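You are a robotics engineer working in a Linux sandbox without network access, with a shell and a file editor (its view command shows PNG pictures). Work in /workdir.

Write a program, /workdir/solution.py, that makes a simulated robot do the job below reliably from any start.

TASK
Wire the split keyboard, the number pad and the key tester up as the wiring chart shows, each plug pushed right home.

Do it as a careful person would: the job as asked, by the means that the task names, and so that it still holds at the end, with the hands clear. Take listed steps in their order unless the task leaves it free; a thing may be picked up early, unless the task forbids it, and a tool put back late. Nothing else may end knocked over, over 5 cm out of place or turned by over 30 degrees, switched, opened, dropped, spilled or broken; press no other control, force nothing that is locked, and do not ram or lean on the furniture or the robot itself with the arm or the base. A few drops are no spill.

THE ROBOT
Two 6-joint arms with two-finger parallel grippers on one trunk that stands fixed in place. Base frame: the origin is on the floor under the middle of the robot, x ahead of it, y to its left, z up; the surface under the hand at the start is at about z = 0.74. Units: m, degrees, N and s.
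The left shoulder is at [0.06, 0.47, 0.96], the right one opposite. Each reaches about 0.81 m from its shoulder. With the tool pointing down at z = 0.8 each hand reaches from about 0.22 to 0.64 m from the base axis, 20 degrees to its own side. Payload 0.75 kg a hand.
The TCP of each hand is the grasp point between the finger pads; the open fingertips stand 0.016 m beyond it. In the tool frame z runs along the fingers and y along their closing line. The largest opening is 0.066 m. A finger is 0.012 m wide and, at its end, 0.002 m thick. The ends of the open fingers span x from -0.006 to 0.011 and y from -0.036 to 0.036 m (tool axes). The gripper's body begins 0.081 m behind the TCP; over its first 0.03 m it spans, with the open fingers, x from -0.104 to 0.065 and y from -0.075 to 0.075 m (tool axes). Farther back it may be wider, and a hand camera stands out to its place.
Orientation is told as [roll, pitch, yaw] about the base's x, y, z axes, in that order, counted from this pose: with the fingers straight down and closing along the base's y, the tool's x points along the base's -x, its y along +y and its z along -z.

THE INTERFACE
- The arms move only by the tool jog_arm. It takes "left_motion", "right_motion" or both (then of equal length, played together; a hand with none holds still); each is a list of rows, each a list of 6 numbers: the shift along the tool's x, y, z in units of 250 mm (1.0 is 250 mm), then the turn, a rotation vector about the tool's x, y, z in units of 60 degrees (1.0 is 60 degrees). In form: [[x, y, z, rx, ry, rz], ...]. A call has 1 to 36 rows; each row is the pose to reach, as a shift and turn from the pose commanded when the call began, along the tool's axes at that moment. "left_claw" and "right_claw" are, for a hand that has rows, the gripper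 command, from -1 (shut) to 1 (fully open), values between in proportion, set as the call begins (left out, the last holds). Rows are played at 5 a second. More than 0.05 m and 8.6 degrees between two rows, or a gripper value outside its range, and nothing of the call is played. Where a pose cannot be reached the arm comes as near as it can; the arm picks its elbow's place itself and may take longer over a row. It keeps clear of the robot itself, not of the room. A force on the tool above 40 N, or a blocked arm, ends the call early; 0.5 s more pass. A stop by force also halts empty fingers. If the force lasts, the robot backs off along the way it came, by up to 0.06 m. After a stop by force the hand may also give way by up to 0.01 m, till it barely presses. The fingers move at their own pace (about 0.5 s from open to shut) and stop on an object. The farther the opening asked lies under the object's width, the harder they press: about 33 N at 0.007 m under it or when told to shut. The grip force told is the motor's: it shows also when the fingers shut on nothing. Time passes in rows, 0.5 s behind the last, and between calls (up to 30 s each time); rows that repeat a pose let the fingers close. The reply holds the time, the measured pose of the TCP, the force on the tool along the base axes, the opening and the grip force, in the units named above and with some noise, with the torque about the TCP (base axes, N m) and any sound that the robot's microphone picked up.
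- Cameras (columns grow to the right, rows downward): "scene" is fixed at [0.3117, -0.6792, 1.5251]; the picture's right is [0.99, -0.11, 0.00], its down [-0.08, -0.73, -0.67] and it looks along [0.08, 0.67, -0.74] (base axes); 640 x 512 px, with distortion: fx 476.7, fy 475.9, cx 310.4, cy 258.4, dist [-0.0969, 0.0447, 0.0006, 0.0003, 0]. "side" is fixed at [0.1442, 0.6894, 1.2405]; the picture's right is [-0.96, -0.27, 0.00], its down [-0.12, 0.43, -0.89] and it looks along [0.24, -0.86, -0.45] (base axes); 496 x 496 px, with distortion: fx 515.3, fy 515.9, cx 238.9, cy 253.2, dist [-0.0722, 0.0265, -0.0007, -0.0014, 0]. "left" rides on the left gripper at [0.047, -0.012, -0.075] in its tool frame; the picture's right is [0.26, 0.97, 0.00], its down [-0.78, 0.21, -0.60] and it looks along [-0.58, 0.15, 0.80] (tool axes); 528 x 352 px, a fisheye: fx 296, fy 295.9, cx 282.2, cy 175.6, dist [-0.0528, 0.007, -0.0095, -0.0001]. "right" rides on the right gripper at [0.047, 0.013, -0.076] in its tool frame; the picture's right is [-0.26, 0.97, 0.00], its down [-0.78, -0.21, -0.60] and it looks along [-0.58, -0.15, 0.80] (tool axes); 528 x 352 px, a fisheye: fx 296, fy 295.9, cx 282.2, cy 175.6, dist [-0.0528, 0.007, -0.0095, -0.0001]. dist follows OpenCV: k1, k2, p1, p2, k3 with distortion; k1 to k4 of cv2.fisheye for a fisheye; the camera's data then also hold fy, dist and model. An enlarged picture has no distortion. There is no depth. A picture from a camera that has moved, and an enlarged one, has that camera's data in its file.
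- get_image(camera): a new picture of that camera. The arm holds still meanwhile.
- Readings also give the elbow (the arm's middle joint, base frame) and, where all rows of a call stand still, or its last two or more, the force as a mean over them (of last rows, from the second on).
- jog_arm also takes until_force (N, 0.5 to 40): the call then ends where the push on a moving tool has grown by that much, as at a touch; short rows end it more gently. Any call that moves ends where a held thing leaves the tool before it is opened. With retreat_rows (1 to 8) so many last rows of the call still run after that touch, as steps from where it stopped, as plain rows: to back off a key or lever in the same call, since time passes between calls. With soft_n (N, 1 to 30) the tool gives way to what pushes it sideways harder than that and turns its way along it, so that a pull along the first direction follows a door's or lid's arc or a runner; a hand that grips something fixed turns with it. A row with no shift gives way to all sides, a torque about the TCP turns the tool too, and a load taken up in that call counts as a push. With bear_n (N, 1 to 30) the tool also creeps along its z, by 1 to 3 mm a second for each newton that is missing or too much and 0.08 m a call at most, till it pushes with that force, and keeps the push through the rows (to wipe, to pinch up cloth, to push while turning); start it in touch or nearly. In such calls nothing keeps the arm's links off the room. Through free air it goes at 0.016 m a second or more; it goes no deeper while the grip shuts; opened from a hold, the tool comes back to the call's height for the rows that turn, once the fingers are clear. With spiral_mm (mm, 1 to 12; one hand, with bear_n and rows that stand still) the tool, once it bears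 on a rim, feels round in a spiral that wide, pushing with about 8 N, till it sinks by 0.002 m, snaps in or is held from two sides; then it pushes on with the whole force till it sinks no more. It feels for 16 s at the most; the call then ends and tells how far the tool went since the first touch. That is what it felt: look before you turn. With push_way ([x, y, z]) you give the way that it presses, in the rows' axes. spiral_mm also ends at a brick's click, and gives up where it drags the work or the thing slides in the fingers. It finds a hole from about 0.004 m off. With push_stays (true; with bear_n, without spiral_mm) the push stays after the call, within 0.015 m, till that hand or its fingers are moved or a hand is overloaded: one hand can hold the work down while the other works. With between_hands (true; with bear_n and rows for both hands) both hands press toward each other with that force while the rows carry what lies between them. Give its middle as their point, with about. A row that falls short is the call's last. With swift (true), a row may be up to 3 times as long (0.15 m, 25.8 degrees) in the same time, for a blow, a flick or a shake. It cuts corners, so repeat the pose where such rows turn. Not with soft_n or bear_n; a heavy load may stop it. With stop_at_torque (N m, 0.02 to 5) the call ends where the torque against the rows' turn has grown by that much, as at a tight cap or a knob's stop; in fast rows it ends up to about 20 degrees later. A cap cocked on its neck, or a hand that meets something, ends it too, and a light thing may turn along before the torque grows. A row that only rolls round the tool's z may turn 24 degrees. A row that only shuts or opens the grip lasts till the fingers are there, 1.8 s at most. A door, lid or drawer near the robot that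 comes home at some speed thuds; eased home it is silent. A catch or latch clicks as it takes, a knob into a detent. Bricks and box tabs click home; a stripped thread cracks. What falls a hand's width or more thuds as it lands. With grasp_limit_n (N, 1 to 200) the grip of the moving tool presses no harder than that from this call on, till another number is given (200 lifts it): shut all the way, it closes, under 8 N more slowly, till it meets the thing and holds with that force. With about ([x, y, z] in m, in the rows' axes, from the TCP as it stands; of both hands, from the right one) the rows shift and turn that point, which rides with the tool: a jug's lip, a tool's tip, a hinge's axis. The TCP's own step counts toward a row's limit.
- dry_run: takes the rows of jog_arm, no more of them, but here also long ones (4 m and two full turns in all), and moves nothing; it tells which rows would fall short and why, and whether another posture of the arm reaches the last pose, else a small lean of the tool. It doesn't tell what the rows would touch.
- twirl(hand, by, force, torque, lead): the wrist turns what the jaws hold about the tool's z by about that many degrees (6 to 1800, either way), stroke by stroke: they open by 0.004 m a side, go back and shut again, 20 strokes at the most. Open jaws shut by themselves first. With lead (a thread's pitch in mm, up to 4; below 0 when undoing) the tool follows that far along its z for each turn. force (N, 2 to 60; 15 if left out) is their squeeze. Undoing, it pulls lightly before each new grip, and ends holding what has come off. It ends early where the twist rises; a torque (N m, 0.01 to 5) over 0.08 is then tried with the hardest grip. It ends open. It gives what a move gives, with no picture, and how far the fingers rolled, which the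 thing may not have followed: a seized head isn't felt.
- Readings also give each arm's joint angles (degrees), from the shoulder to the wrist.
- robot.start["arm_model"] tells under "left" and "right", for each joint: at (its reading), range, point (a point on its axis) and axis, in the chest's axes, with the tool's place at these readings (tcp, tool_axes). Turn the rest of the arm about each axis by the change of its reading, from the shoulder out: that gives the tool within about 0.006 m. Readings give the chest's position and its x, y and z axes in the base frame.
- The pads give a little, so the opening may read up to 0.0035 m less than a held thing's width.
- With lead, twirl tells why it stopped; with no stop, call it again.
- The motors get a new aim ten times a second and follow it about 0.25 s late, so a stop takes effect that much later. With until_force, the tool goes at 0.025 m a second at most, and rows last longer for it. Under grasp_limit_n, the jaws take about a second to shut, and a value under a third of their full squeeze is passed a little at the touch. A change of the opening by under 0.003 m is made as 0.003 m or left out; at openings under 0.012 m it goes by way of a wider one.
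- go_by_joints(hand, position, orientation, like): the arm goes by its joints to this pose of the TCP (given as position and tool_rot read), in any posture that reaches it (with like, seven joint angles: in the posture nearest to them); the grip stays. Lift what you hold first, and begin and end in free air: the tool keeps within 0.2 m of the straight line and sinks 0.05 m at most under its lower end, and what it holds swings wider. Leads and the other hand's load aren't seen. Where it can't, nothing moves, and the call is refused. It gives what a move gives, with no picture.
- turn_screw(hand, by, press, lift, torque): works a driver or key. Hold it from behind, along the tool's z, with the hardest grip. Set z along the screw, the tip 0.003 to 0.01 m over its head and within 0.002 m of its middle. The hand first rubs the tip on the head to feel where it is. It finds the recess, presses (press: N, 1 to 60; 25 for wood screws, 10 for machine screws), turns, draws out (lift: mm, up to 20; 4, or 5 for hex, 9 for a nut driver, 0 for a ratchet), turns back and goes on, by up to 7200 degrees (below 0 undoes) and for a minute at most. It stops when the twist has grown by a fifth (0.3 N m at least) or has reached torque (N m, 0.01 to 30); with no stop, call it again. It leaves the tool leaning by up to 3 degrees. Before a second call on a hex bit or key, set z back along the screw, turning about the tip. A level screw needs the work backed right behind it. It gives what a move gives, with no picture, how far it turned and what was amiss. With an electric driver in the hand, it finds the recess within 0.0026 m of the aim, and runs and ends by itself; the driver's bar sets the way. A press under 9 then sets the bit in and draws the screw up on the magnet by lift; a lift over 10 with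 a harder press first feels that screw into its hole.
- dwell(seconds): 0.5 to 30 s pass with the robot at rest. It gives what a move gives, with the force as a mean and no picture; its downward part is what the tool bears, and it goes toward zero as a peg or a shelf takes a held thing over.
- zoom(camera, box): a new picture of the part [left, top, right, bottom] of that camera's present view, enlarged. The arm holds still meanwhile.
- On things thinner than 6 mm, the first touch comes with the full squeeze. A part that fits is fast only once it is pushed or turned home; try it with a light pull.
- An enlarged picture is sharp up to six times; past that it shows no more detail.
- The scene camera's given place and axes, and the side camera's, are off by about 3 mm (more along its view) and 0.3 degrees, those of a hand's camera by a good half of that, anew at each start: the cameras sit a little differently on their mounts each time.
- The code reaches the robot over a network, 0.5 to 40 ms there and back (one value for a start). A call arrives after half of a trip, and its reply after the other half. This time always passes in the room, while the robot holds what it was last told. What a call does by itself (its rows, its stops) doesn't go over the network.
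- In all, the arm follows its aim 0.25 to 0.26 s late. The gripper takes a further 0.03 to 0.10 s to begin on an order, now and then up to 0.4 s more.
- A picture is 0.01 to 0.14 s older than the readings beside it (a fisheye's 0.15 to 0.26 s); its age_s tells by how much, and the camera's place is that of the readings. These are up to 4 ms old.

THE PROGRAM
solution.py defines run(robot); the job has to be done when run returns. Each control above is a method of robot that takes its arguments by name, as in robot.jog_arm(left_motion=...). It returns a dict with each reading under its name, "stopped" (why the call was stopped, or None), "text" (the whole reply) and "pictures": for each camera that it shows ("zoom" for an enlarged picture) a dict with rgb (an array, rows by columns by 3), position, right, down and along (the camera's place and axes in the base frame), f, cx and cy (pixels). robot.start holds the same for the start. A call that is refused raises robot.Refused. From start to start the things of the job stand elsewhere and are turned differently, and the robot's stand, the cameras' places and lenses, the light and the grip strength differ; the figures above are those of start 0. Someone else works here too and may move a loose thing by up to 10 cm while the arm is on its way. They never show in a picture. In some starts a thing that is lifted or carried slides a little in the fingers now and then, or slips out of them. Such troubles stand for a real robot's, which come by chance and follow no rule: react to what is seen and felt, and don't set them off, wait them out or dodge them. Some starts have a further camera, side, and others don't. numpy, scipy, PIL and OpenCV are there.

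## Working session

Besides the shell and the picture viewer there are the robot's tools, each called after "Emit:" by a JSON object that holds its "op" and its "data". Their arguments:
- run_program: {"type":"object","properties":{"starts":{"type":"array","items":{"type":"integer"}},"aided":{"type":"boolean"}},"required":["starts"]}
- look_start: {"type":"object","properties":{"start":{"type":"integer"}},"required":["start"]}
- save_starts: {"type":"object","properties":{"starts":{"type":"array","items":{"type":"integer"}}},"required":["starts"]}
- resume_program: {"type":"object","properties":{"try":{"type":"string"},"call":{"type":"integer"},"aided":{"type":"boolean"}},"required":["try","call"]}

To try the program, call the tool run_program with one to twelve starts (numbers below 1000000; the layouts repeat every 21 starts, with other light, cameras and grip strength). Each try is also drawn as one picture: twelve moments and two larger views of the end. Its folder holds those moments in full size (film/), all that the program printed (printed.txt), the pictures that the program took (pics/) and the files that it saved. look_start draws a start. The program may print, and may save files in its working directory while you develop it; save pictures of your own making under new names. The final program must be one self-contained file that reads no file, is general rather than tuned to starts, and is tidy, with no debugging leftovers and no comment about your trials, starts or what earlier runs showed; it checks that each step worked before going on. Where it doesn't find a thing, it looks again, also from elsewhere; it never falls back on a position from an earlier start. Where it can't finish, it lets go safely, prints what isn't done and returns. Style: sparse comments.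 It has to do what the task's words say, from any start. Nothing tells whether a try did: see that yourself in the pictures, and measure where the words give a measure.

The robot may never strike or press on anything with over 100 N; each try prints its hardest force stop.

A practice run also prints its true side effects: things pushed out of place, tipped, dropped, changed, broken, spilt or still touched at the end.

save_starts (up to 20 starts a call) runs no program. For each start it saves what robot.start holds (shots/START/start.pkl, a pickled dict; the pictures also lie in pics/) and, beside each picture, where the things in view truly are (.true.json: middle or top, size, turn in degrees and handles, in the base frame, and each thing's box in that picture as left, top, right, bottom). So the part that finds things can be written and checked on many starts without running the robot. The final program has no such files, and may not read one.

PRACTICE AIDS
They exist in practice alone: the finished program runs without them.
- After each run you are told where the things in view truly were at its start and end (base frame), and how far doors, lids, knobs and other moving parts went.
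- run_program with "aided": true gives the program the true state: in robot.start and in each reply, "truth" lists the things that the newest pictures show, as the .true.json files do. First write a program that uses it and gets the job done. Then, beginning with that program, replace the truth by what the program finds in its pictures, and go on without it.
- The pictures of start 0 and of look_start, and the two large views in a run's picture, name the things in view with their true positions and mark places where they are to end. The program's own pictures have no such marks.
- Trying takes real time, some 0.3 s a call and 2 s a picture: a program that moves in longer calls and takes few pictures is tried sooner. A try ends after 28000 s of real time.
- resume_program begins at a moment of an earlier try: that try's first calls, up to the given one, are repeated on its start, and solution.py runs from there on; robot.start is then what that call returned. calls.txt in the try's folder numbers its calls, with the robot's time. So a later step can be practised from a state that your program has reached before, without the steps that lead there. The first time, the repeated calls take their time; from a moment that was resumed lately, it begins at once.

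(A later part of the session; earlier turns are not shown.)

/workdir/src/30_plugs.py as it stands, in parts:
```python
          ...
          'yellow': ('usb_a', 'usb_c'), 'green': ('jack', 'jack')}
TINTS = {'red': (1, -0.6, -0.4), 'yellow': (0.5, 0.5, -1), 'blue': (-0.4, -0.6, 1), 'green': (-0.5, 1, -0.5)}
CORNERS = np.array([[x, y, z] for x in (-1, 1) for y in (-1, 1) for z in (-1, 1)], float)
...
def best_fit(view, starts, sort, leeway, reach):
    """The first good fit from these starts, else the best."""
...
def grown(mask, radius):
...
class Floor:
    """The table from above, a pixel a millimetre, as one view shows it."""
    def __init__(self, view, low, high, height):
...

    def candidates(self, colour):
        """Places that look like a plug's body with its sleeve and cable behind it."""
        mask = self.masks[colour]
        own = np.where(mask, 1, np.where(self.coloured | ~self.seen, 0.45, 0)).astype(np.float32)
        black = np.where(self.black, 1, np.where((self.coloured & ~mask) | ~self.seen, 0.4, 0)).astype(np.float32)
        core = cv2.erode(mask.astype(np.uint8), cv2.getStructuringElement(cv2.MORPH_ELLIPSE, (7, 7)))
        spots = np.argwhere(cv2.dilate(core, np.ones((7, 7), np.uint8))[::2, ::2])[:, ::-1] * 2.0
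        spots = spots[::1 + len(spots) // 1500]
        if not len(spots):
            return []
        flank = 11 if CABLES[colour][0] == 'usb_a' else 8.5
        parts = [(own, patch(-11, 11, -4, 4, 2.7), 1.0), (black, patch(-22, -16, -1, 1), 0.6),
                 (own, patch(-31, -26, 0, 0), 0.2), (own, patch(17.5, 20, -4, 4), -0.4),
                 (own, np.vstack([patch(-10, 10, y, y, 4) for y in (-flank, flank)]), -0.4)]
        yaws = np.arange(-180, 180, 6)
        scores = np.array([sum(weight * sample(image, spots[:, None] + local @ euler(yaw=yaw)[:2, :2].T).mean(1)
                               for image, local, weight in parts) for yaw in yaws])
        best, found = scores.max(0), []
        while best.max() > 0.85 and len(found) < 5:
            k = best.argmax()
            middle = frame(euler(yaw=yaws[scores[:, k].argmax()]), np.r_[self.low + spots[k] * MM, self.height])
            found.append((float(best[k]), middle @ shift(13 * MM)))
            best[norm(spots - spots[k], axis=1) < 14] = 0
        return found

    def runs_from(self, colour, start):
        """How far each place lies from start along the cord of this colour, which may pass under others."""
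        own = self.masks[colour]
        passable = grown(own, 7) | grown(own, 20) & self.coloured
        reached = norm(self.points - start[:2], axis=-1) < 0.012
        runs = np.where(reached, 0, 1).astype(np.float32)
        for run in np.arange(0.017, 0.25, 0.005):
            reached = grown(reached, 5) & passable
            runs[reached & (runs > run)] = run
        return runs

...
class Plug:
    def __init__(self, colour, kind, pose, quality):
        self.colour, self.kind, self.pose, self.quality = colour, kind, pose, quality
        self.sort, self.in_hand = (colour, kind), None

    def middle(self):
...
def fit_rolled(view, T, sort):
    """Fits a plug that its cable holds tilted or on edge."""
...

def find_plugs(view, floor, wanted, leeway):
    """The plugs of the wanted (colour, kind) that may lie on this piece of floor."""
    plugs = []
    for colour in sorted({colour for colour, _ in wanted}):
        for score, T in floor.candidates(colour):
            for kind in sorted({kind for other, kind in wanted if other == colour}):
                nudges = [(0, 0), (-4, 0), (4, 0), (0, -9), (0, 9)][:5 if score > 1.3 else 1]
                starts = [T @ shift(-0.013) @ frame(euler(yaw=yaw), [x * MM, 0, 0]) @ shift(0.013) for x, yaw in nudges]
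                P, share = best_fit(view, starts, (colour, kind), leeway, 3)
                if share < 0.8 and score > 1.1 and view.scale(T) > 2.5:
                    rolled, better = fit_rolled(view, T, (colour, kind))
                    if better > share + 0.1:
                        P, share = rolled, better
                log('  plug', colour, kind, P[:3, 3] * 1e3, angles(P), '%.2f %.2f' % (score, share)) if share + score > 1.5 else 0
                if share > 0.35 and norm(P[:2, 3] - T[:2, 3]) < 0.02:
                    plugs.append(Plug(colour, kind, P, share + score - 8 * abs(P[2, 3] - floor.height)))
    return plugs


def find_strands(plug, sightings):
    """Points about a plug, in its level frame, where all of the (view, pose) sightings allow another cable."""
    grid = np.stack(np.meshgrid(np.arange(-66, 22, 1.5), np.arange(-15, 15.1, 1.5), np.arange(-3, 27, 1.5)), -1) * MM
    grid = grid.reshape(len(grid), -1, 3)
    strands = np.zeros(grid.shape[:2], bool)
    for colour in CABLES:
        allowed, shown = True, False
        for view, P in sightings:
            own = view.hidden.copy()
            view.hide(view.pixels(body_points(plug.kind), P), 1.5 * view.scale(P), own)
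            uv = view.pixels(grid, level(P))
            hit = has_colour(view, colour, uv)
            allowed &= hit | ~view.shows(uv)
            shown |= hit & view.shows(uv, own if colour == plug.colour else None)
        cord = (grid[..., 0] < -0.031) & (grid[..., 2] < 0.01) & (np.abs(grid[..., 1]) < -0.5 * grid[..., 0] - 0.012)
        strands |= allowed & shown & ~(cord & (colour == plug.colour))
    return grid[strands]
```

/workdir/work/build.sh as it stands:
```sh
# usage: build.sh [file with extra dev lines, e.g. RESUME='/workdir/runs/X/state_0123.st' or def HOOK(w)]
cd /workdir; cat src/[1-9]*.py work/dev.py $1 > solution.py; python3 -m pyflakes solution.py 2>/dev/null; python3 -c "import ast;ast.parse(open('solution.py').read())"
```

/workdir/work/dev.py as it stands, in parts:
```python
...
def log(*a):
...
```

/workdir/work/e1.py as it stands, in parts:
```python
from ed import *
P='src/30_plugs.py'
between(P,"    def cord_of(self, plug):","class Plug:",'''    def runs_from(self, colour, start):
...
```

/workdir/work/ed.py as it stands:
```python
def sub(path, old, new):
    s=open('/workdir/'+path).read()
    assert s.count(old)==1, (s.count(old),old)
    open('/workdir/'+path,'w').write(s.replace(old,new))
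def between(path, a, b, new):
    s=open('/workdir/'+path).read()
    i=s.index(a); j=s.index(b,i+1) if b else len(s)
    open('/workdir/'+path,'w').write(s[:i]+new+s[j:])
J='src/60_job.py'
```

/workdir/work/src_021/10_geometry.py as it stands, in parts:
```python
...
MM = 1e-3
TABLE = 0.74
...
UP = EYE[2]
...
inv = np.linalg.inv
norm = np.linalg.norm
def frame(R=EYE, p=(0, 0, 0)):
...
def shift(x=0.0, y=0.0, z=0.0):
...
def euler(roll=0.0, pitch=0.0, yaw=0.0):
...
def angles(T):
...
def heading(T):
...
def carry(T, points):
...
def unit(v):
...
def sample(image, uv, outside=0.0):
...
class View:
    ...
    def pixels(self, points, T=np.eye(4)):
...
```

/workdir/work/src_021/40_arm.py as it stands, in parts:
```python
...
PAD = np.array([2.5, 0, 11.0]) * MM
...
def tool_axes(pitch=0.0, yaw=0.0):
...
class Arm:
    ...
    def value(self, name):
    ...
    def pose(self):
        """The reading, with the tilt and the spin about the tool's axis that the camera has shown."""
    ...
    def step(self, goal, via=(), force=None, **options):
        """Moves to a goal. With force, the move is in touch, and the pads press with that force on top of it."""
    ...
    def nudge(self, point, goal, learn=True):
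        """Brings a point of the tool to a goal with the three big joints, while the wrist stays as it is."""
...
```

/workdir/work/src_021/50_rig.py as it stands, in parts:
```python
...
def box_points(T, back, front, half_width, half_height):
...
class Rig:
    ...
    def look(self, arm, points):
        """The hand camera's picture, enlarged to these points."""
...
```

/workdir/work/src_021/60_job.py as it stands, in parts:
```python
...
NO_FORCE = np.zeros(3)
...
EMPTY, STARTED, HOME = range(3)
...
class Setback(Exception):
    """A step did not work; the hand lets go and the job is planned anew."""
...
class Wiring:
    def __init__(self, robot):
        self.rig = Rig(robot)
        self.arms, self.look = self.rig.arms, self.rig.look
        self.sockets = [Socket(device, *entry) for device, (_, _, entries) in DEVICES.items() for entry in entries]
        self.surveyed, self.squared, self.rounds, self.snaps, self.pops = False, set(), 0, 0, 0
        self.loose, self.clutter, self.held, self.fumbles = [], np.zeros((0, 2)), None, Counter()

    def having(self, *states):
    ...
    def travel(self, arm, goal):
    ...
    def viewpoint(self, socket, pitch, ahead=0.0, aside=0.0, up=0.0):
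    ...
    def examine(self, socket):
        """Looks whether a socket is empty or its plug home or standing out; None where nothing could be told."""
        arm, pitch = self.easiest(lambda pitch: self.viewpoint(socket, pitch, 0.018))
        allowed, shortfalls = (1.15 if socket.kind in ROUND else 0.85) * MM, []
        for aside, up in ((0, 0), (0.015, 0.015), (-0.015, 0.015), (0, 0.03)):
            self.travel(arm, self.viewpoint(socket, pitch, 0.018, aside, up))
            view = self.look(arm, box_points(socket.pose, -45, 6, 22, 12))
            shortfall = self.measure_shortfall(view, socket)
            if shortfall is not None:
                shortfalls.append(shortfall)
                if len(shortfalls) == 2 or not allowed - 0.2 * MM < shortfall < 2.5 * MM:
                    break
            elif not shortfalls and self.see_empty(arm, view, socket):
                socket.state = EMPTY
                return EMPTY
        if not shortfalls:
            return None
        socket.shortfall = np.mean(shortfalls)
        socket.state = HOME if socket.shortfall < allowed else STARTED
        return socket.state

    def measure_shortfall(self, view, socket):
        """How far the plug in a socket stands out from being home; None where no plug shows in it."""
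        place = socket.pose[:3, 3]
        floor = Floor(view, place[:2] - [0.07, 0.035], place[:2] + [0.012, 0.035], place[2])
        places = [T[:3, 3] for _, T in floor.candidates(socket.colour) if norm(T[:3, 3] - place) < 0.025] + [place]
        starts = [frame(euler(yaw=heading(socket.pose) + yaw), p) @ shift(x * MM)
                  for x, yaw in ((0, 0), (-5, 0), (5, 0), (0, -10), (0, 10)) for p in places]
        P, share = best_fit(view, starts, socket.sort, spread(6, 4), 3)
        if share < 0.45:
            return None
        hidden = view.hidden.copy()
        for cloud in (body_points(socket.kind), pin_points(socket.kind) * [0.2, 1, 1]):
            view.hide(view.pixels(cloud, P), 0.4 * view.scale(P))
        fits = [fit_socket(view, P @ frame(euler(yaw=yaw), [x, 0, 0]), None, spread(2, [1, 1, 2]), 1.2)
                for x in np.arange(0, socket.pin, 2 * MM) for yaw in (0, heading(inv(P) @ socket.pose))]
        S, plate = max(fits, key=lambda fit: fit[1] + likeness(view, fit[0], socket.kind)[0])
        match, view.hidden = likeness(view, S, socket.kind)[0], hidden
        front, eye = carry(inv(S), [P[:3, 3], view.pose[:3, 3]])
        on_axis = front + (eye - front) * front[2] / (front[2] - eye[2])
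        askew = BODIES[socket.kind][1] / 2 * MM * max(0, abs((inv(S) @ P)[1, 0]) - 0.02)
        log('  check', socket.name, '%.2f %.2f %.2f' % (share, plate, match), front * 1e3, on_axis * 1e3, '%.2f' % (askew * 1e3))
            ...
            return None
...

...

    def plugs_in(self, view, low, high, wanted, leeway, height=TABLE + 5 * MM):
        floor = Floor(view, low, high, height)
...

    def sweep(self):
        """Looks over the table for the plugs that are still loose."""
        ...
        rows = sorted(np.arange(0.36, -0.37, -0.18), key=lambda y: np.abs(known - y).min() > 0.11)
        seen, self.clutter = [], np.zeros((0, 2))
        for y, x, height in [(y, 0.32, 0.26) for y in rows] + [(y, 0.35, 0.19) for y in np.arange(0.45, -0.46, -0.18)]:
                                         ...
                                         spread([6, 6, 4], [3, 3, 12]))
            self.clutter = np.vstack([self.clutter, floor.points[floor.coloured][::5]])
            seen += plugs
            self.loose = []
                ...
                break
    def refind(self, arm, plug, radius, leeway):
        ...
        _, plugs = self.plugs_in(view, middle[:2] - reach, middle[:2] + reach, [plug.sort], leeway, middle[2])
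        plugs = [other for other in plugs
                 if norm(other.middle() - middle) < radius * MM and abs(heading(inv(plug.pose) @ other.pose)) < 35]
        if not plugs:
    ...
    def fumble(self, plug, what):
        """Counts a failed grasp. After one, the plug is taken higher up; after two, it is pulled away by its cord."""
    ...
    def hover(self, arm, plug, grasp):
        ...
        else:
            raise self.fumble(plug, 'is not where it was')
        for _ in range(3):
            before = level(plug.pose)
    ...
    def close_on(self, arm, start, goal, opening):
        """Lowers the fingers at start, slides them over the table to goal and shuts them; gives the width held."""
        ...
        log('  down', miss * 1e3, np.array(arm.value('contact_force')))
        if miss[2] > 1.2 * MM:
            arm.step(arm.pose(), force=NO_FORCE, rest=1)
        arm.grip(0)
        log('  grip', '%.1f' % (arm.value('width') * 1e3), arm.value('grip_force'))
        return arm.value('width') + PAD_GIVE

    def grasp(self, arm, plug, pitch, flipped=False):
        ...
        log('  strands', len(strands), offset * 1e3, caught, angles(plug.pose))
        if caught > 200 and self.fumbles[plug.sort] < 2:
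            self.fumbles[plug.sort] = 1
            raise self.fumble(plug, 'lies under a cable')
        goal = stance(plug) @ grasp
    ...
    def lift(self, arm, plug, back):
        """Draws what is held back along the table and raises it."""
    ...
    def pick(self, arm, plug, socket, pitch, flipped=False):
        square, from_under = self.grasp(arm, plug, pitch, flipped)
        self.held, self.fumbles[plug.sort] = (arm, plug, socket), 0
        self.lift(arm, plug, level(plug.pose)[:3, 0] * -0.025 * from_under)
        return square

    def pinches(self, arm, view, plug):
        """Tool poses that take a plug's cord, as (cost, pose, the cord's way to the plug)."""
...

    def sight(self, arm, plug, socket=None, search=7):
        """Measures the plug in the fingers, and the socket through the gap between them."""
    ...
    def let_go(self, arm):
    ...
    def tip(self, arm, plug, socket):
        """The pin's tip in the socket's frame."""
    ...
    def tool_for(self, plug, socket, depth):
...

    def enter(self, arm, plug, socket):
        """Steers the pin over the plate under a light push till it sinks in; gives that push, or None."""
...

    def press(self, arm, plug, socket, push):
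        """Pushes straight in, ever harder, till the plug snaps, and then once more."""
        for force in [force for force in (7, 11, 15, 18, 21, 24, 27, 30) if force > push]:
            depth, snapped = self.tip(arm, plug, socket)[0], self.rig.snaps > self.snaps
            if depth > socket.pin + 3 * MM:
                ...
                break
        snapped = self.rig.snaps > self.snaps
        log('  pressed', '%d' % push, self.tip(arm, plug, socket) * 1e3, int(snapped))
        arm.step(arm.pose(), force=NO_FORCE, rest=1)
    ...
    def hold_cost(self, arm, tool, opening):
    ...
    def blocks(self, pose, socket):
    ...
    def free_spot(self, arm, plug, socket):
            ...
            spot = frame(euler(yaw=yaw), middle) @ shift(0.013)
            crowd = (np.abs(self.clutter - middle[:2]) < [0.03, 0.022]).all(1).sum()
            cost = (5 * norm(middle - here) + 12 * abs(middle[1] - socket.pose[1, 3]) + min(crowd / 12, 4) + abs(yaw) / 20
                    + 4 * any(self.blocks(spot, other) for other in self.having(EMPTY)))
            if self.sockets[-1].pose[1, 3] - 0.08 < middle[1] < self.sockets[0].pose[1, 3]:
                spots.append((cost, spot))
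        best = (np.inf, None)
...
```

```bash
cd /workdir/work && cat > e2.py <<'E'
from ed import *
P='src/30_plugs.py'
sub(P,"TINTS = {","LENGTHS = {'red': 0.34, 'blue': 0.43, 'yellow': 0.34, 'green': 0.35}\nTINTS = {")
sub(P,"""        passable = grown(own, 7) | grown(own, 20) & self.coloured
        reached = norm(self.points - start[:2], axis=-1) < 0.012
        runs = np.where(reached, 0, 1).astype(np.float32)
        for run in np.arange(0.017, 0.25, 0.005):""","""        passable = grown(own, 7) | grown(own, 20) & (self.coloured | ~self.seen)
        reached = norm(self.points - start[:2], axis=-1) < 0.015
        runs = np.where(reached, 0, 1).astype(np.float32)
        for run in np.arange(0.02, 0.25, 0.005):""")
sub(P,"""    def candidates(self, colour):""","""    def at(self, image, point):
        return sample(image, (point[None, None, :2] - self.low) / MM)[0, 0]

    def candidates(self, colour):""")
between(P,"def find_plugs(view, floor, wanted, leeway):","def find_strands",'''def fit_candidate(view, score, T, sort, leeway):
    """The plug of this sort at a place on the floor that has scored so; None where it does not fit."""
    nudges = [(0, 0), (-4, 0), (4, 0), (0, -9), (0, 9)][:5 if score > 1.3 else 1]
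    starts = [T @ shift(-0.013) @ frame(euler(yaw=yaw), [x * MM, 0, 0]) @ shift(0.013) for x, yaw in nudges]
    P, share = best_fit(view, starts, sort, leeway, 3)
    if share < 0.8 and score > 1.1 and view.scale(T) > 2.5:
        rolled, better = fit_rolled(view, T, sort)
        if better > share + 0.1:
            P, share = rolled, better
    log('  plug', *sort, P[:3, 3] * 1e3, angles(P), '%.2f %.2f' % (score, share)) if share + score > 1.5 else 0
    if share + score > 1.3 and share > 0.2 and norm(P[:2, 3] - T[:2, 3]) < 0.02:
        return Plug(*sort, P, share + score - 8 * abs(P[2, 3] - T[2, 3]), share > 0.35)
    return None


''')
sub(P,"""    def __init__(self, colour, kind, pose, quality):
        self.colour, self.kind, self.pose, self.quality = colour, kind, pose, quality
""","""    def __init__(self, colour, kind, pose, quality, sharp=True):
        self.colour, self.kind, self.pose, self.quality, self.sharp = colour, kind, pose, quality, sharp
""")

between(J,"    def plugs_in(self","    def sweep(self):",'''    def unplugged(self, view, candidates, colour):
        """The candidates but the plugs that are in; the farther off the camera, the more these may seem out of place."""
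        for socket in self.having(HOME):
            if socket.colour == colour:
                seat, scale = view.pixels([-13 * MM, 0, 0], socket.pose), view.scale(socket.pose)
                misses = [norm(view.pixels([-13 * MM, 0, 0], T) - seat) / scale for _, T in candidates]
                nearest = min(misses + [18 + 0.1 * view.f[0] / scale])
                candidates = [candidate for candidate, miss in zip(candidates, misses) if miss > max(24, nearest)]
        return candidates

    def plugs_in(self, view, low, high, wanted, leeway, height=TABLE + 5 * MM):
        floor, plugs = Floor(view, low, high, height), []
        for colour, kind in sorted(set(wanted)):
            for score, T in self.unplugged(view, floor.candidates(colour), colour):
                plugs.append(fit_candidate(view, score, T, (colour, kind), leeway))
        return floor, [plug for plug in plugs if plug]

''')
sub(J,"seen, self.clutter = [], np.zeros((0, 2))","seen, self.clutter = [], []")
sub(J,"""            self.clutter = np.vstack([self.clutter, floor.points[floor.coloured][::5]])
""","""            self.clutter += [(colour, floor.points[mask][::5]) for colour, mask in floor.masks.items()]
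            for plug, (colour, place) in product(plugs, self.misses):
                plug.quality -= 0.3 * (plug.colour == colour and norm(plug.middle() - place) < 0.025)
""")
sub(J,"self.loose, self.clutter, self.held, self.fumbles = [], np.zeros((0, 2)), None, Counter()","self.loose, self.clutter, self.misses, self.held, self.fumbles = [], [], [], None, Counter()")
sub(J,"""        plugs = [other for other in plugs
                 if norm(other.middle() - middle) < radius * MM and abs(heading(inv(plug.pose) @ other.pose)) < 35]""",
"""        plugs = [other for other in plugs if other.sharp and norm(other.middle() - middle) < radius * MM
                 and abs(heading(inv(plug.pose) @ other.pose)) < 35]""")
sub(J,"""        else:
            raise self.fumble(plug, 'is not where it was')""","""        else:
            self.misses.append((plug.colour, plug.middle()))
            raise self.fumble(plug, 'is not where it was')""")
sub(J,"""        if miss[2] > 1.2 * MM:
            arm.step""","""        if miss[2] > 1.2 * MM:
            if arm.value('contact_force')[2] < 4:
                arm.nudge(PAD, carry(goal, PAD) - 0.7 * min(miss[2], 0.004) * UP, learn=False)
                log('  lower', (carry(arm.pose(), PAD) - carry(goal, PAD)) * 1e3, np.array(arm.value('contact_force')))
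            arm.step""")
sub(J,"""        if caught > 200 and self.fumbles[plug.sort] < 2:
            self.fumbles[plug.sort] = 1
""","""        if caught > 200 and self.fumbles[plug.sort] in (0, 1, 4, 5):
            self.fumbles[plug.sort] |= 1
""")
sub(J,"""        self.held, self.fumbles[plug.sort] = (arm, plug, socket), 0
        self.lift(arm, plug, level""","""        self.held, self.fumbles[plug.sort], self.misses = (arm, plug, socket), 0, []
        self.lift(arm, plug, level""")
between(J,"    def pinches(self, arm, view, plug):","    def sight(self",'''    def crowding(self, place, colour):
        """How much cable lies about a place; that of the given colour counts less."""
        return sum((0.3 if other == colour else 1) * np.exp(-(((marks - place[:2]) / [0.035, 0.028])**2).sum(1)).sum()
                   for other, marks in self.clutter) / 12

    def before_row(self, place):
        """Whether a place lies on the table in front of the devices."""
        return place[0] > 0.22 and self.sockets[-1].pose[1, 3] - 0.1 < place[1] < self.sockets[0].pose[1, 3] + 0.02

    def pulls(self, floor, plug, socket):
        """Ways to pull a plug away by its cord, as (cost, frame on the cord, shift), the best first."""
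        start, twin, pulls = plug.middle(), self.twin(socket), []
        runs, anchor = floor.runs_from(plug.colour, start), carry(twin.pose, [-0.04, 0, 0])
        for crowd, T in floor.pinches(plug.colour, (runs > 0.04) & (runs < 0.2)):
            run = floor.at(runs, T[:3, 3])
            for length, yaw in product((0.05, 0.08, 0.11), range(70, 291, 22)):
                way = length * euler(yaw=yaw)[:, 0]
                end = T[:3, 3] + way
                slack = twin.state == EMPTY or norm(anchor - end) < LENGTHS[plug.colour] - run - 0.045
                if slack and norm(start - end) > run + 0.03 and self.before_row(end):
                    rest = end + run * unit(start - end)
                    cost = (crowd / 6 + 12 * run + 8 * length + self.crowding(rest, plug.colour)
                            + 80 * max(0, rest[0] + 0.07 - socket.pose[0, 3]) + 8 * abs(rest[1] - socket.pose[1, 3]))
                    pulls.append((cost, T, way))
        return sorted(pulls, key=lambda pull: pull[0])

    def pinch_at(self, arm, T):
        """What it costs to take a cord at T, and the tool's pose for it."""
        turns = [tool_axes(pitch, heading(T) + yaw) for pitch, yaw in product((0, -12, -24), (0, 180))]
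        tools = [frame(R, T[:3, 3] - R @ [2.5 * MM, 0, 16 * MM] - MM * UP) for R in turns]
        return min(((self.hold_cost(arm, tool, 0.02) + k / 10, tool) for k, tool in enumerate(tools)), key=lambda way: way[0])

    def plan_pull(self, arm, plug, socket):
        start = plug.middle()
        for aside in np.roll([0, -0.06, 0.06], socket.tries):
            self.travel(arm, frame(tool_axes(5), [0.33, start[1] + aside, TABLE + 0.22]))
            view = self.look(arm, box_points(shift(*start), -200, 20, 140, 0))
            floor = Floor(view, start[:2] - [0.24, 0.2], start[:2] + [0.04, 0.2], TABLE + 3 * MM)
            for cost, T, way in self.pulls(floor, plug, socket)[:90:3]:
                strain, tool = self.pinch_at(arm, T)
                if strain + arm.strain(shift(*way) @ tool) < 8:
                    log('  pull', '%.1f' % cost, T[:3, 3] * 1e3, heading(T), way * 1e3)
                    return tool, way
        raise Setback(f'the {plug.colour} cord cannot be taken')

    def drag(self, plug, socket):
        """Pulls a plug out of a tight place by its cord."""
        log('DRAG', plug.colour)
        arm = self.arms[int(plug.middle()[1] + 0.03 * (-1)**socket.tries < 0)]
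        self.fumbles[plug.sort] += 1
        self.misses.append((plug.colour, plug.middle()))
        tool, way = self.plan_pull(arm, plug, socket)
        for back in (0.08, 0.045):
            place = carry(tool, [0, 0, 0.016])
            self.travel(arm, tool @ shift(z=-back))
            floor = Floor(self.look(arm, box_points(shift(*place), -45, 45, 45, 0)), place[:2] - 0.06, place[:2] + 0.06,
                          TABLE + 3 * MM)
            pinches = list(floor.pinches(plug.colour, norm(floor.points - place[:2], axis=-1) < 0.03))
            if not pinches:
                raise Setback(f'the {plug.colour} cord is not where it was')
            _, tool = self.pinch_at(arm, min(pinches, key=lambda pinch: pinch[0] + norm(pinch[1][:3, 3] - place) / MM)[1])
        held = self.close_on(arm, tool, tool, 0.02)
        if 0.002 < held < 0.006:
            start = shift(z=0.012) @ arm.pose()
            arm.step(shift(*way - 0.006 * UP) @ start, [start, shift(*way) @ start], force=NO_FORCE, pace=0.008)
            self.fumbles[plug.sort] = self.fumbles[plug.sort] // 4 * 4 + 4
        self.let_go(arm)

''')
between(J,"    def enter(self","    def press(self",'''    def snapped(self):
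        return self.rig.snaps > self.snaps

    def enter(self, arm, plug, socket):
        """Steers the pin over the plate under a light push till it sinks in; gives that push, or None."""
        push, aside = 0.0, np.zeros(2)
        for _ in range(14):
            if self.snapped():
                break
            self.sight(arm, plug)
            depth, *miss = self.tip(arm, plug, socket) / MM
            log('  enter %.0f' % push, aside, np.r_[depth, miss], np.array(arm.value('contact_force')))
            off = np.abs(miss)
            if push > 11 or (depth > 1.0 and off.max() < 3):
                return push
            if off.max() > 5:
                break
            aside = np.where(off > 0.5, aside * (aside * miss < 0) - np.clip(0.5 * np.array(miss), -1, 1), aside / 2)
            aside = np.clip(aside, [-6, -4], [6, 4])
            push = 3.0 if push < 3 or off.max() > 1.9 else push + (3.0 if off.max() < 1.2 else 1.2)
            arm.step(self.tool_for(plug, socket, (depth + 1.5) * MM), force=socket.pose[:3, :3] @ np.r_[push, aside])
        return push if self.snapped() else None

''')
sub(J,"self.tip(arm, plug, socket)[0], self.rig.snaps > self.snaps","self.tip(arm, plug, socket)[0], self.snapped()")
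sub(J,"        snapped = self.rig.snaps > self.snaps\n","        snapped = self.snapped()\n")
sub(J,"""            crowd = (np.abs(self.clutter - middle[:2]) < [0.03, 0.022]).all(1).sum()
            cost = (5 * norm(middle - here) + 12 * abs(middle[1] - socket.pose[1, 3]) + min(crowd / 12, 4) + abs(yaw) / 20
                    + 4 * any(self.blocks(spot, other) for other in self.having(EMPTY)))
            if self.sockets[-1].pose[1, 3] - 0.08 < middle[1] < self.sockets[0].pose[1, 3]:
""","""            cost = (5 * norm(middle - here) + 12 * abs(middle[1] - socket.pose[1, 3]) + min(self.crowding(middle, plug.colour), 6)
                    + abs(yaw) / 20 + 4 * any(self.blocks(spot, other) for other in self.having(EMPTY)))
            if self.before_row(middle):
""")
sub(J,"""        for aside, up in ((0, 0), (0.015, 0.015), (-0.015, 0.015), (0, 0.03)):
            self.travel(arm, self.viewpoint(socket, pitch, 0.018, aside, up))
            view = self.look(arm, box_points(socket.pose, -45, 6, 22, 12))
            shortfall = self.measure_shortfall(view, socket)""","""        for aside, up, radius in ((0, 0, 25), (0.015, 0.015, 25), (-0.015, 0.015, 35), (0, 0.03, 55)):
            self.travel(arm, self.viewpoint(socket, pitch, 0.018, aside, up))
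            view = self.look(arm, box_points(socket.pose, -20 - radius, 6, radius - 3, 12))
            shortfall = self.measure_shortfall(view, socket, radius * MM)""")
sub(J,"def measure_shortfall(self, view, socket):","def measure_shortfall(self, view, socket, radius):")
sub(J,"place[:2] - [0.07, 0.035], place[:2] + [0.012, 0.035], place[2])","place[:2] - radius - [0.045, 0.01], place[:2] + radius + [-0.013, 0.01], place[2])")
sub(J,"if norm(T[:3, 3] - place) < 0.025] + [place]","if norm(T[:3, 3] - place) < radius] + [place]")
E
python3 e2.py && cd .. && grep -n "def lift" -A10 src/60_job.py | head -20; sh work/build.sh; ls runs/021_start22/state* | tr '\n' ' ' | cut -c1-900
```

```text
419:    def lift(self, arm, plug, back):
420-        """Draws what is held back along the table and raises it."""
421-        start = shift(*back + 0.004 * UP) @ arm.pose()
422-        arm.step(shift(-0.008, 0, max(0.016, CARRY_HEIGHT - 0.004 - plug.pose[2, 3])) @ start,
423-                 [start] if norm(back) else [], force=NO_FORCE, pace=0.015)
424-        if not arm.anchored:
425-            arm.anchor(shift(z=0.02) @ arm.reading())
426-
427-    def pick(self, arm, plug, socket, pitch, flipped=False):
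428-        square, from_under = self.grasp(arm, plug, pitch, flipped)
429-        self.held, self.fumbles[plug.sort], self.misses = (arm, plug, socket), 0, []
runs/021_start22/state_0000.st runs/021_start22/state_0180.st runs/021_start22/state_0232.st runs/021_start22/state_0287.st runs/021_start22/state_0313.st runs/021_start22/state_0346.st runs/021_start22/state_0369.st runs/021_start22/state_0379.st runs/021_start22/state_0445.st runs/021_start22/state_0512.st runs/021_start22/state_0577.st runs/021_start22/state_0611.st runs/021_start22/state_0641.st runs/021_start22/state_0714.st runs/021_start22/state_0738.st runs/021_start22/state_0766.st runs/021_start22/state_0793.st runs/021_start22/state_0820.st runs/021_start22/state_0847.st runs/021_start22/state_0874.st runs/021_start22/state_0901.st runs/021_start22/state_0928.st runs/021_start22/state_0955.st runs/021_start22/state_0982.st runs/021_start22/state_1009.st runs/021_start22/state_1036.st runs/021_start22/state_1063.st runs/021_start22/state_1090.st runs/021_start22/state_1117.st r
```

```bash
cd /workdir/work && cat > e3.py <<'E'
from ed import *
between(J,"        held = self.close_on(arm, tool, tool, 0.02)","    def sight(self",'''        if not 0.002 < self.close_on(arm, tool, tool, 0.02) < 0.006:
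            self.let_go(arm)
            raise Setback(f'the {plug.colour} cord was not gripped cleanly')
        start = shift(z=0.012) @ arm.pose()
        arm.step(shift(*way - 0.006 * UP) @ start, [start, shift(*way) @ start], force=NO_FORCE, pace=0.008)
        self.let_go(arm)
        self.fumbles[plug.sort] = self.fumbles[plug.sort] // 4 * 4 + 4

''')
E
python3 e3.py; echo "RESUME='/workdir/runs/021_start22/state_0738.st'" > x.py; cd ..; sh work/build.sh work/x.py; sed -n 735,742p runs/021_start22/calls.txt | cut -c1-150
```

```text
735 953.2 s jog_arm
736 954.3 s jog_arm
737 955.8 s jog_arm
738 955.8 s zoom
739 957.0 s jog_arm
740 959.8 s jog_arm
741 959.8 s zoom
742 962.5 s jog_arm
```

Emit:
{"op": "resume_program", "data": {"try": "021_start22", "call": 738, "aided": true}}

```text
start 22: the program ran to its end; ended at 3038 s after 1478 calls; force stops 2, the hardest at 50 N; side effects: none; picture: runs/022_start22/film.png
truly, at the start (base frame, m): red cable middle [0.317, 0.312, 0.744]; red plug middle [0.391, 0.384, 0.745], turned -73.0 degrees; red plug middle [0.423, 0.296, 0.745], turned -72.0 degrees; yellow cable middle [0.333, 0.3, 0.743]; yellow plug middle [0.432, 0.341, 0.744], turned -96.0 degrees; yellow plug middle [0.42, 0.241, 0.744], turned -94.0 degrees; blue cable middle [0.301, 0.138, 0.742]; blue plug middle [0.441, 0.163, 0.744], turned -121.0 degrees; blue plug middle [0.341, 0.002, 0.744], turned -121.0 degrees; green cable middle [0.279, -0.249, 0.743]; green plug middle [0.365, -0.182, 0.745], turned -80.0 degrees; green plug middle [0.383, -0.28, 0.745], turned -80.0 degrees; power pack middle [0.544, 0.345, 0.773], turned -86.0 degrees; key tester middle [0.538, 0.223, 0.767], turned -91.0 degrees; main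 keyboard half middle [0.536, -0.056, 0.761], turned -90.0 degrees; number pad middle [0.537, 0.079, 0.761], turned -87.0 degrees
truly, at the end (base frame, m): red cable middle [0.382, 0.152, 0.75]; red plug middle [0.249, 0.132, 0.746], turned 85.0 degrees; red plug middle [0.484, 0.254, 0.768], turned -86.0 degrees; yellow cable middle [0.395, 0.145, 0.75]; yellow plug middle [0.484, 0.168, 0.767], turned -81.0 degrees; yellow plug middle [0.483, 0.084, 0.755], turned -104.0 degrees; blue cable middle [0.43, 0.091, 0.752]; blue plug middle [0.377, 0.103, 0.76], turned -176.0 degrees; blue plug middle [0.485, -0.021, 0.755], turned 88.0 degrees; green cable middle [0.392, -0.134, 0.747]; green plug middle [0.488, -0.096, 0.755], turned -90.0 degrees; green plug middle [0.488, -0.173, 0.755], turned -90.0 degrees; power pack middle [0.533, 0.375, 0.773], turned -79.0 degrees; key tester middle [0.549, 0.213, 0.767], turned -90.0 degrees; second keyboard half middle [0.549, -0.213, 0.761], turned -90.0 degrees; number pad middle [0.549, 0.08, 0.761], turned -90.0 degrees
Not done: the red plug is not home in power pack OUT.
Not done: the red plug is not home in key tester POWER.
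Not done: the blue plug is not home in key tester USB 1.
Not done: the yellow plug is not home in key tester USB 2.
Not done: the yellow plug is not home in number pad USB.
```

```bash
cd /workdir && python3 work/sum.py 022 | cut -c1-230 | head -45; grep -n "pull\|stops so" runs/022_start22/log.txt | cut -c1-200 | head -30
```

```text
== 022_start22
10 key tester USB 2 (469,241|150) 2.01 left 0 inf DRAG(y) g2.9
24 key tester USB 2 (433,226|-12) 2.46 left -12 0.0 land+12/0 roll-32/8 g15.0 e2 P18 c-0.3
45 key tester USB 1 (447,299|144) 1.73 left 0 inf SHIFT(b 0 -12 T) !!the blue plug is not where it was
59 key tester USB 1 (454,305|85) 1.78 left 0 inf DRAG(b) g2.9 <pop@62> c0.1 c1.1 c1.0 c1.1 c1.2 c-0.0 c0.1 c0.2
71 again key tester POWER 1.2605962106386372 g9.9 e2 P30(miss [8.6, -0.2, -0.4]) c0.1
76 again number pad USB 2.4586641375466303 g11.8 <STOP@79  the arm was blocked; > <STOP@79  the arm was blocked; > <STOP@79  the arm was blocked; > e2 P30(miss [5.8, -0.1, 0.5]) c-0.2
83 key tester USB 2 (457,225|0) 2.34 left -16 0.0 roll0/13 g14.9 e3 P21 c-0.1
98 key tester USB 1 (413,275|118) 2.29 left 0 inf SHIFT(b 0 -12 T) land+6/76 g7.8 !!the blue plug was not gripped cleanly
103 key tester USB 1 (412,268|124) 2.17 left 0 inf SHIFT(b 0 -12 T) land+12/12 roll49/13 g7.8 lay(372,222|0)
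106 key tester USB 1 (392,310|60) 2.42 left -16 0.0 roll-45/-3 <STOP@109 40N> g7.8 lay(447,150|0)
120 key tester USB 1 (458,165|44) 1.90 left -20 0.0 g16.3 !!the blue plug was not gripped cleanly
137 key tester USB 1 (460,171|44) 1.92 left -12 0.0 roll43/23 g16.3 lay(372,355|0) <pop@140> c0.2 c0.2 c0.1 c-0.1 c0.2 c0.2
150 main half USB (376,373|8) 2.49 left -28 inf SHIFT(b 0 -16 F) roll77/-1 g11.8 lay(369,49|-40)
154 main half USB (331,18|-103) 2.60 left -32 0.9 g11.8 !!the blue plug sits badly in the fingers lay(423,-22|0)
161 main half USB (404,-50|-51) 2.52 right -16 0.0 g11.8 e3 P18 c-0.1
174 key tester USB 1 (373,319|16) 2.54 left -24 0.5 land-12/13 roll-52/7 g7.8 lay(444,206|0)
178 key tester USB 1 (419,238|50) 2.51 left -20 0.0 land+0/58 roll-62/-10 g7.8 lay(444,154|0)
183 key tester USB 1 (399,207|51) 2.40 left -12 0.0 land-18/1 roll-65/-20 g7.8 lay(444,149|0)
188 key tester USB 1 (411,192|33) 2.58 left -16 0.0 land-18/16 roll-56/-17 g7.8 lay(444,140|0)
192 key tester USB 1 (396,195|54) 2.50 left -20 0.0 land-12/7 roll-70/-18 g7.8 lay(444,335|0) <pop, thud@196>
197 key tester USB 1 (299,361|62) 2.20 left -12 0.0 land-6/0 roll-88/0 g7.8 lay(444,216|0) c0.4 c0.2 c0.8 c0.8 c0.2 c0.2 c0.2
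211 main half USB (382,261|85) 2.45 left -32 1.6 land+0/165 roll-68/8 g7.8 lay(362,251|85)
216 main half USB (463,8|-60) 2.30 left -32 3.5 g11.8 !!the blue plug sits badly in the fingers lay(423,-21|0)
224 main half USB (352,264|39) 2.67 left -32 4.4 land-12/0 roll87/6 g7.8 lay(445,38|40)
229 main half USB (442,25|-82) 2.36 left -32 inf SHIFT(b 0 -16 F) land+6/4 down[0.1, -4.1, 4.8] g11.8 lay(423,-10|0)
235 main half USB (373,137|70) 2.32 right -28 0.7 land-30/170 roll-63/-15 g7.8 lay(366,-3|40)
249 main half USB (487,65|-27) 2.51 left -24 inf DRAG(b) g1.8
253 main half USB (385,126|-35) 2.54 left -24 5.2 land-18/55 g11.8 !!the blue plug sits badly in the fingers lay(373,-24|0)
265 main half USB (365,-16|-30) 2.61 right -16 0.0 g11.8 e3 P18 c-0.0
283 key tester USB 1 (342,247|-25) 2.10 left -4 0.7 land-12/29 roll89/-1 g7.8 lay(370,81|0)
287 key tester USB 1 (387,101|0) 2.57 left -20 0.0 land+6/0 roll-46/2 g16.0 lay(420,287|0)
301 key tester USB 1 (405,254|-42) 2.01 left -8 0.0 land-12/196 roll89/0 g7.8 lay(370,79|0)
315 key tester USB 1 (387,123|0) 1.93 left -16 0.0 !!key tester USB 1 is not as it was <STOP@336 50N> !!key tester USB 1 is not as it was
359 key tester USB 1 (421,165|5) 2.55 left -20 0.0 land+0/129 roll-60/-23 g7.8 lay(370,284|0)
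374 key tester USB 1 (359,213|-22) 1.73 left -8 0.0 land-30/458 roll86/-14 !!the blue plug lies under a cable
388 key tester USB 1 (360,219|-14) 1.79 left -12 0.2 DRAG(b) !!the blue cord cannot be taken
402 key tester USB 1 (361,218|-16) 1.48 left -12 0.6 land-6/716 roll86/-12 g7.8 lay(370,308|0)
408 key tester USB 1 (370,262|-7) 2.23 left -8 0.0 land-30/370 roll54/0 !!the blue plug lies under a cable
412 key tester USB 1 (371,258|-8) 2.15 left -8 0.3 DRAG(b) g1.8
... 44 432 key tester USB 1 (357,228|-21) 2.63 left -8 0.3 land-6/15 roll58/0 g7.8 lay(395,65|0) <pop@435> c2.0 c1.9 c2.5 c1.6 c0.1 c0.2 c0.1
22:  pull 7.4 [359.6 208.5 743. ] 81.66639398330523 [-44.7 -100.5 0. ]
124:  pull 15.0 [372.1 163.7 743. ] 69.15227643593643 [-74.2 -30. 0. ]
175:   [984 jog_arm t=1296.0] stops so far: 1 stopped in row 4 (left hand): the arm was blocked; the commanded pose is now the measured one
176:   [985 jog_arm t=1297.6] stops so far: 2 stopped in row 6 (left hand): the arm was blocked; the commanded pose is now the measured one
177:   [986 jog_arm t=1299.1] stops so far: 3 stopped in row 5 (left hand): the arm was blocked; the commanded pose is now the measured one
275:   [1096 jog_arm t=1440.3] stops so far: 4, the hardest at 40 N stopped in row 1 (left hand): the force on the tool passed its limit at 40 N (the readings are from after the stop); the commanded p
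719:  pull 7.5 [435.1 142. 743. ] 72.0596377160146 [-79.1 76.4 0. ]
939:   [1894 jog_arm t=2594.9] stops so far: 5, the hardest at 50 N stopped in row 3 (left hand): the force on the tool passed its limit at 50 N (the readings are from after the stop); the commanded p
1121:  pull 1.6 [392.2 239.5 743. ] -22.959443697310576 [27.4 -75.2 0. ]
```

```bash
cd /workdir && python3 work/show.py 022_start22 "[15,36,65,95,101,104,112,171,175,177,180,184]" 4 0.8 0.85
```

```text
(no output)
```

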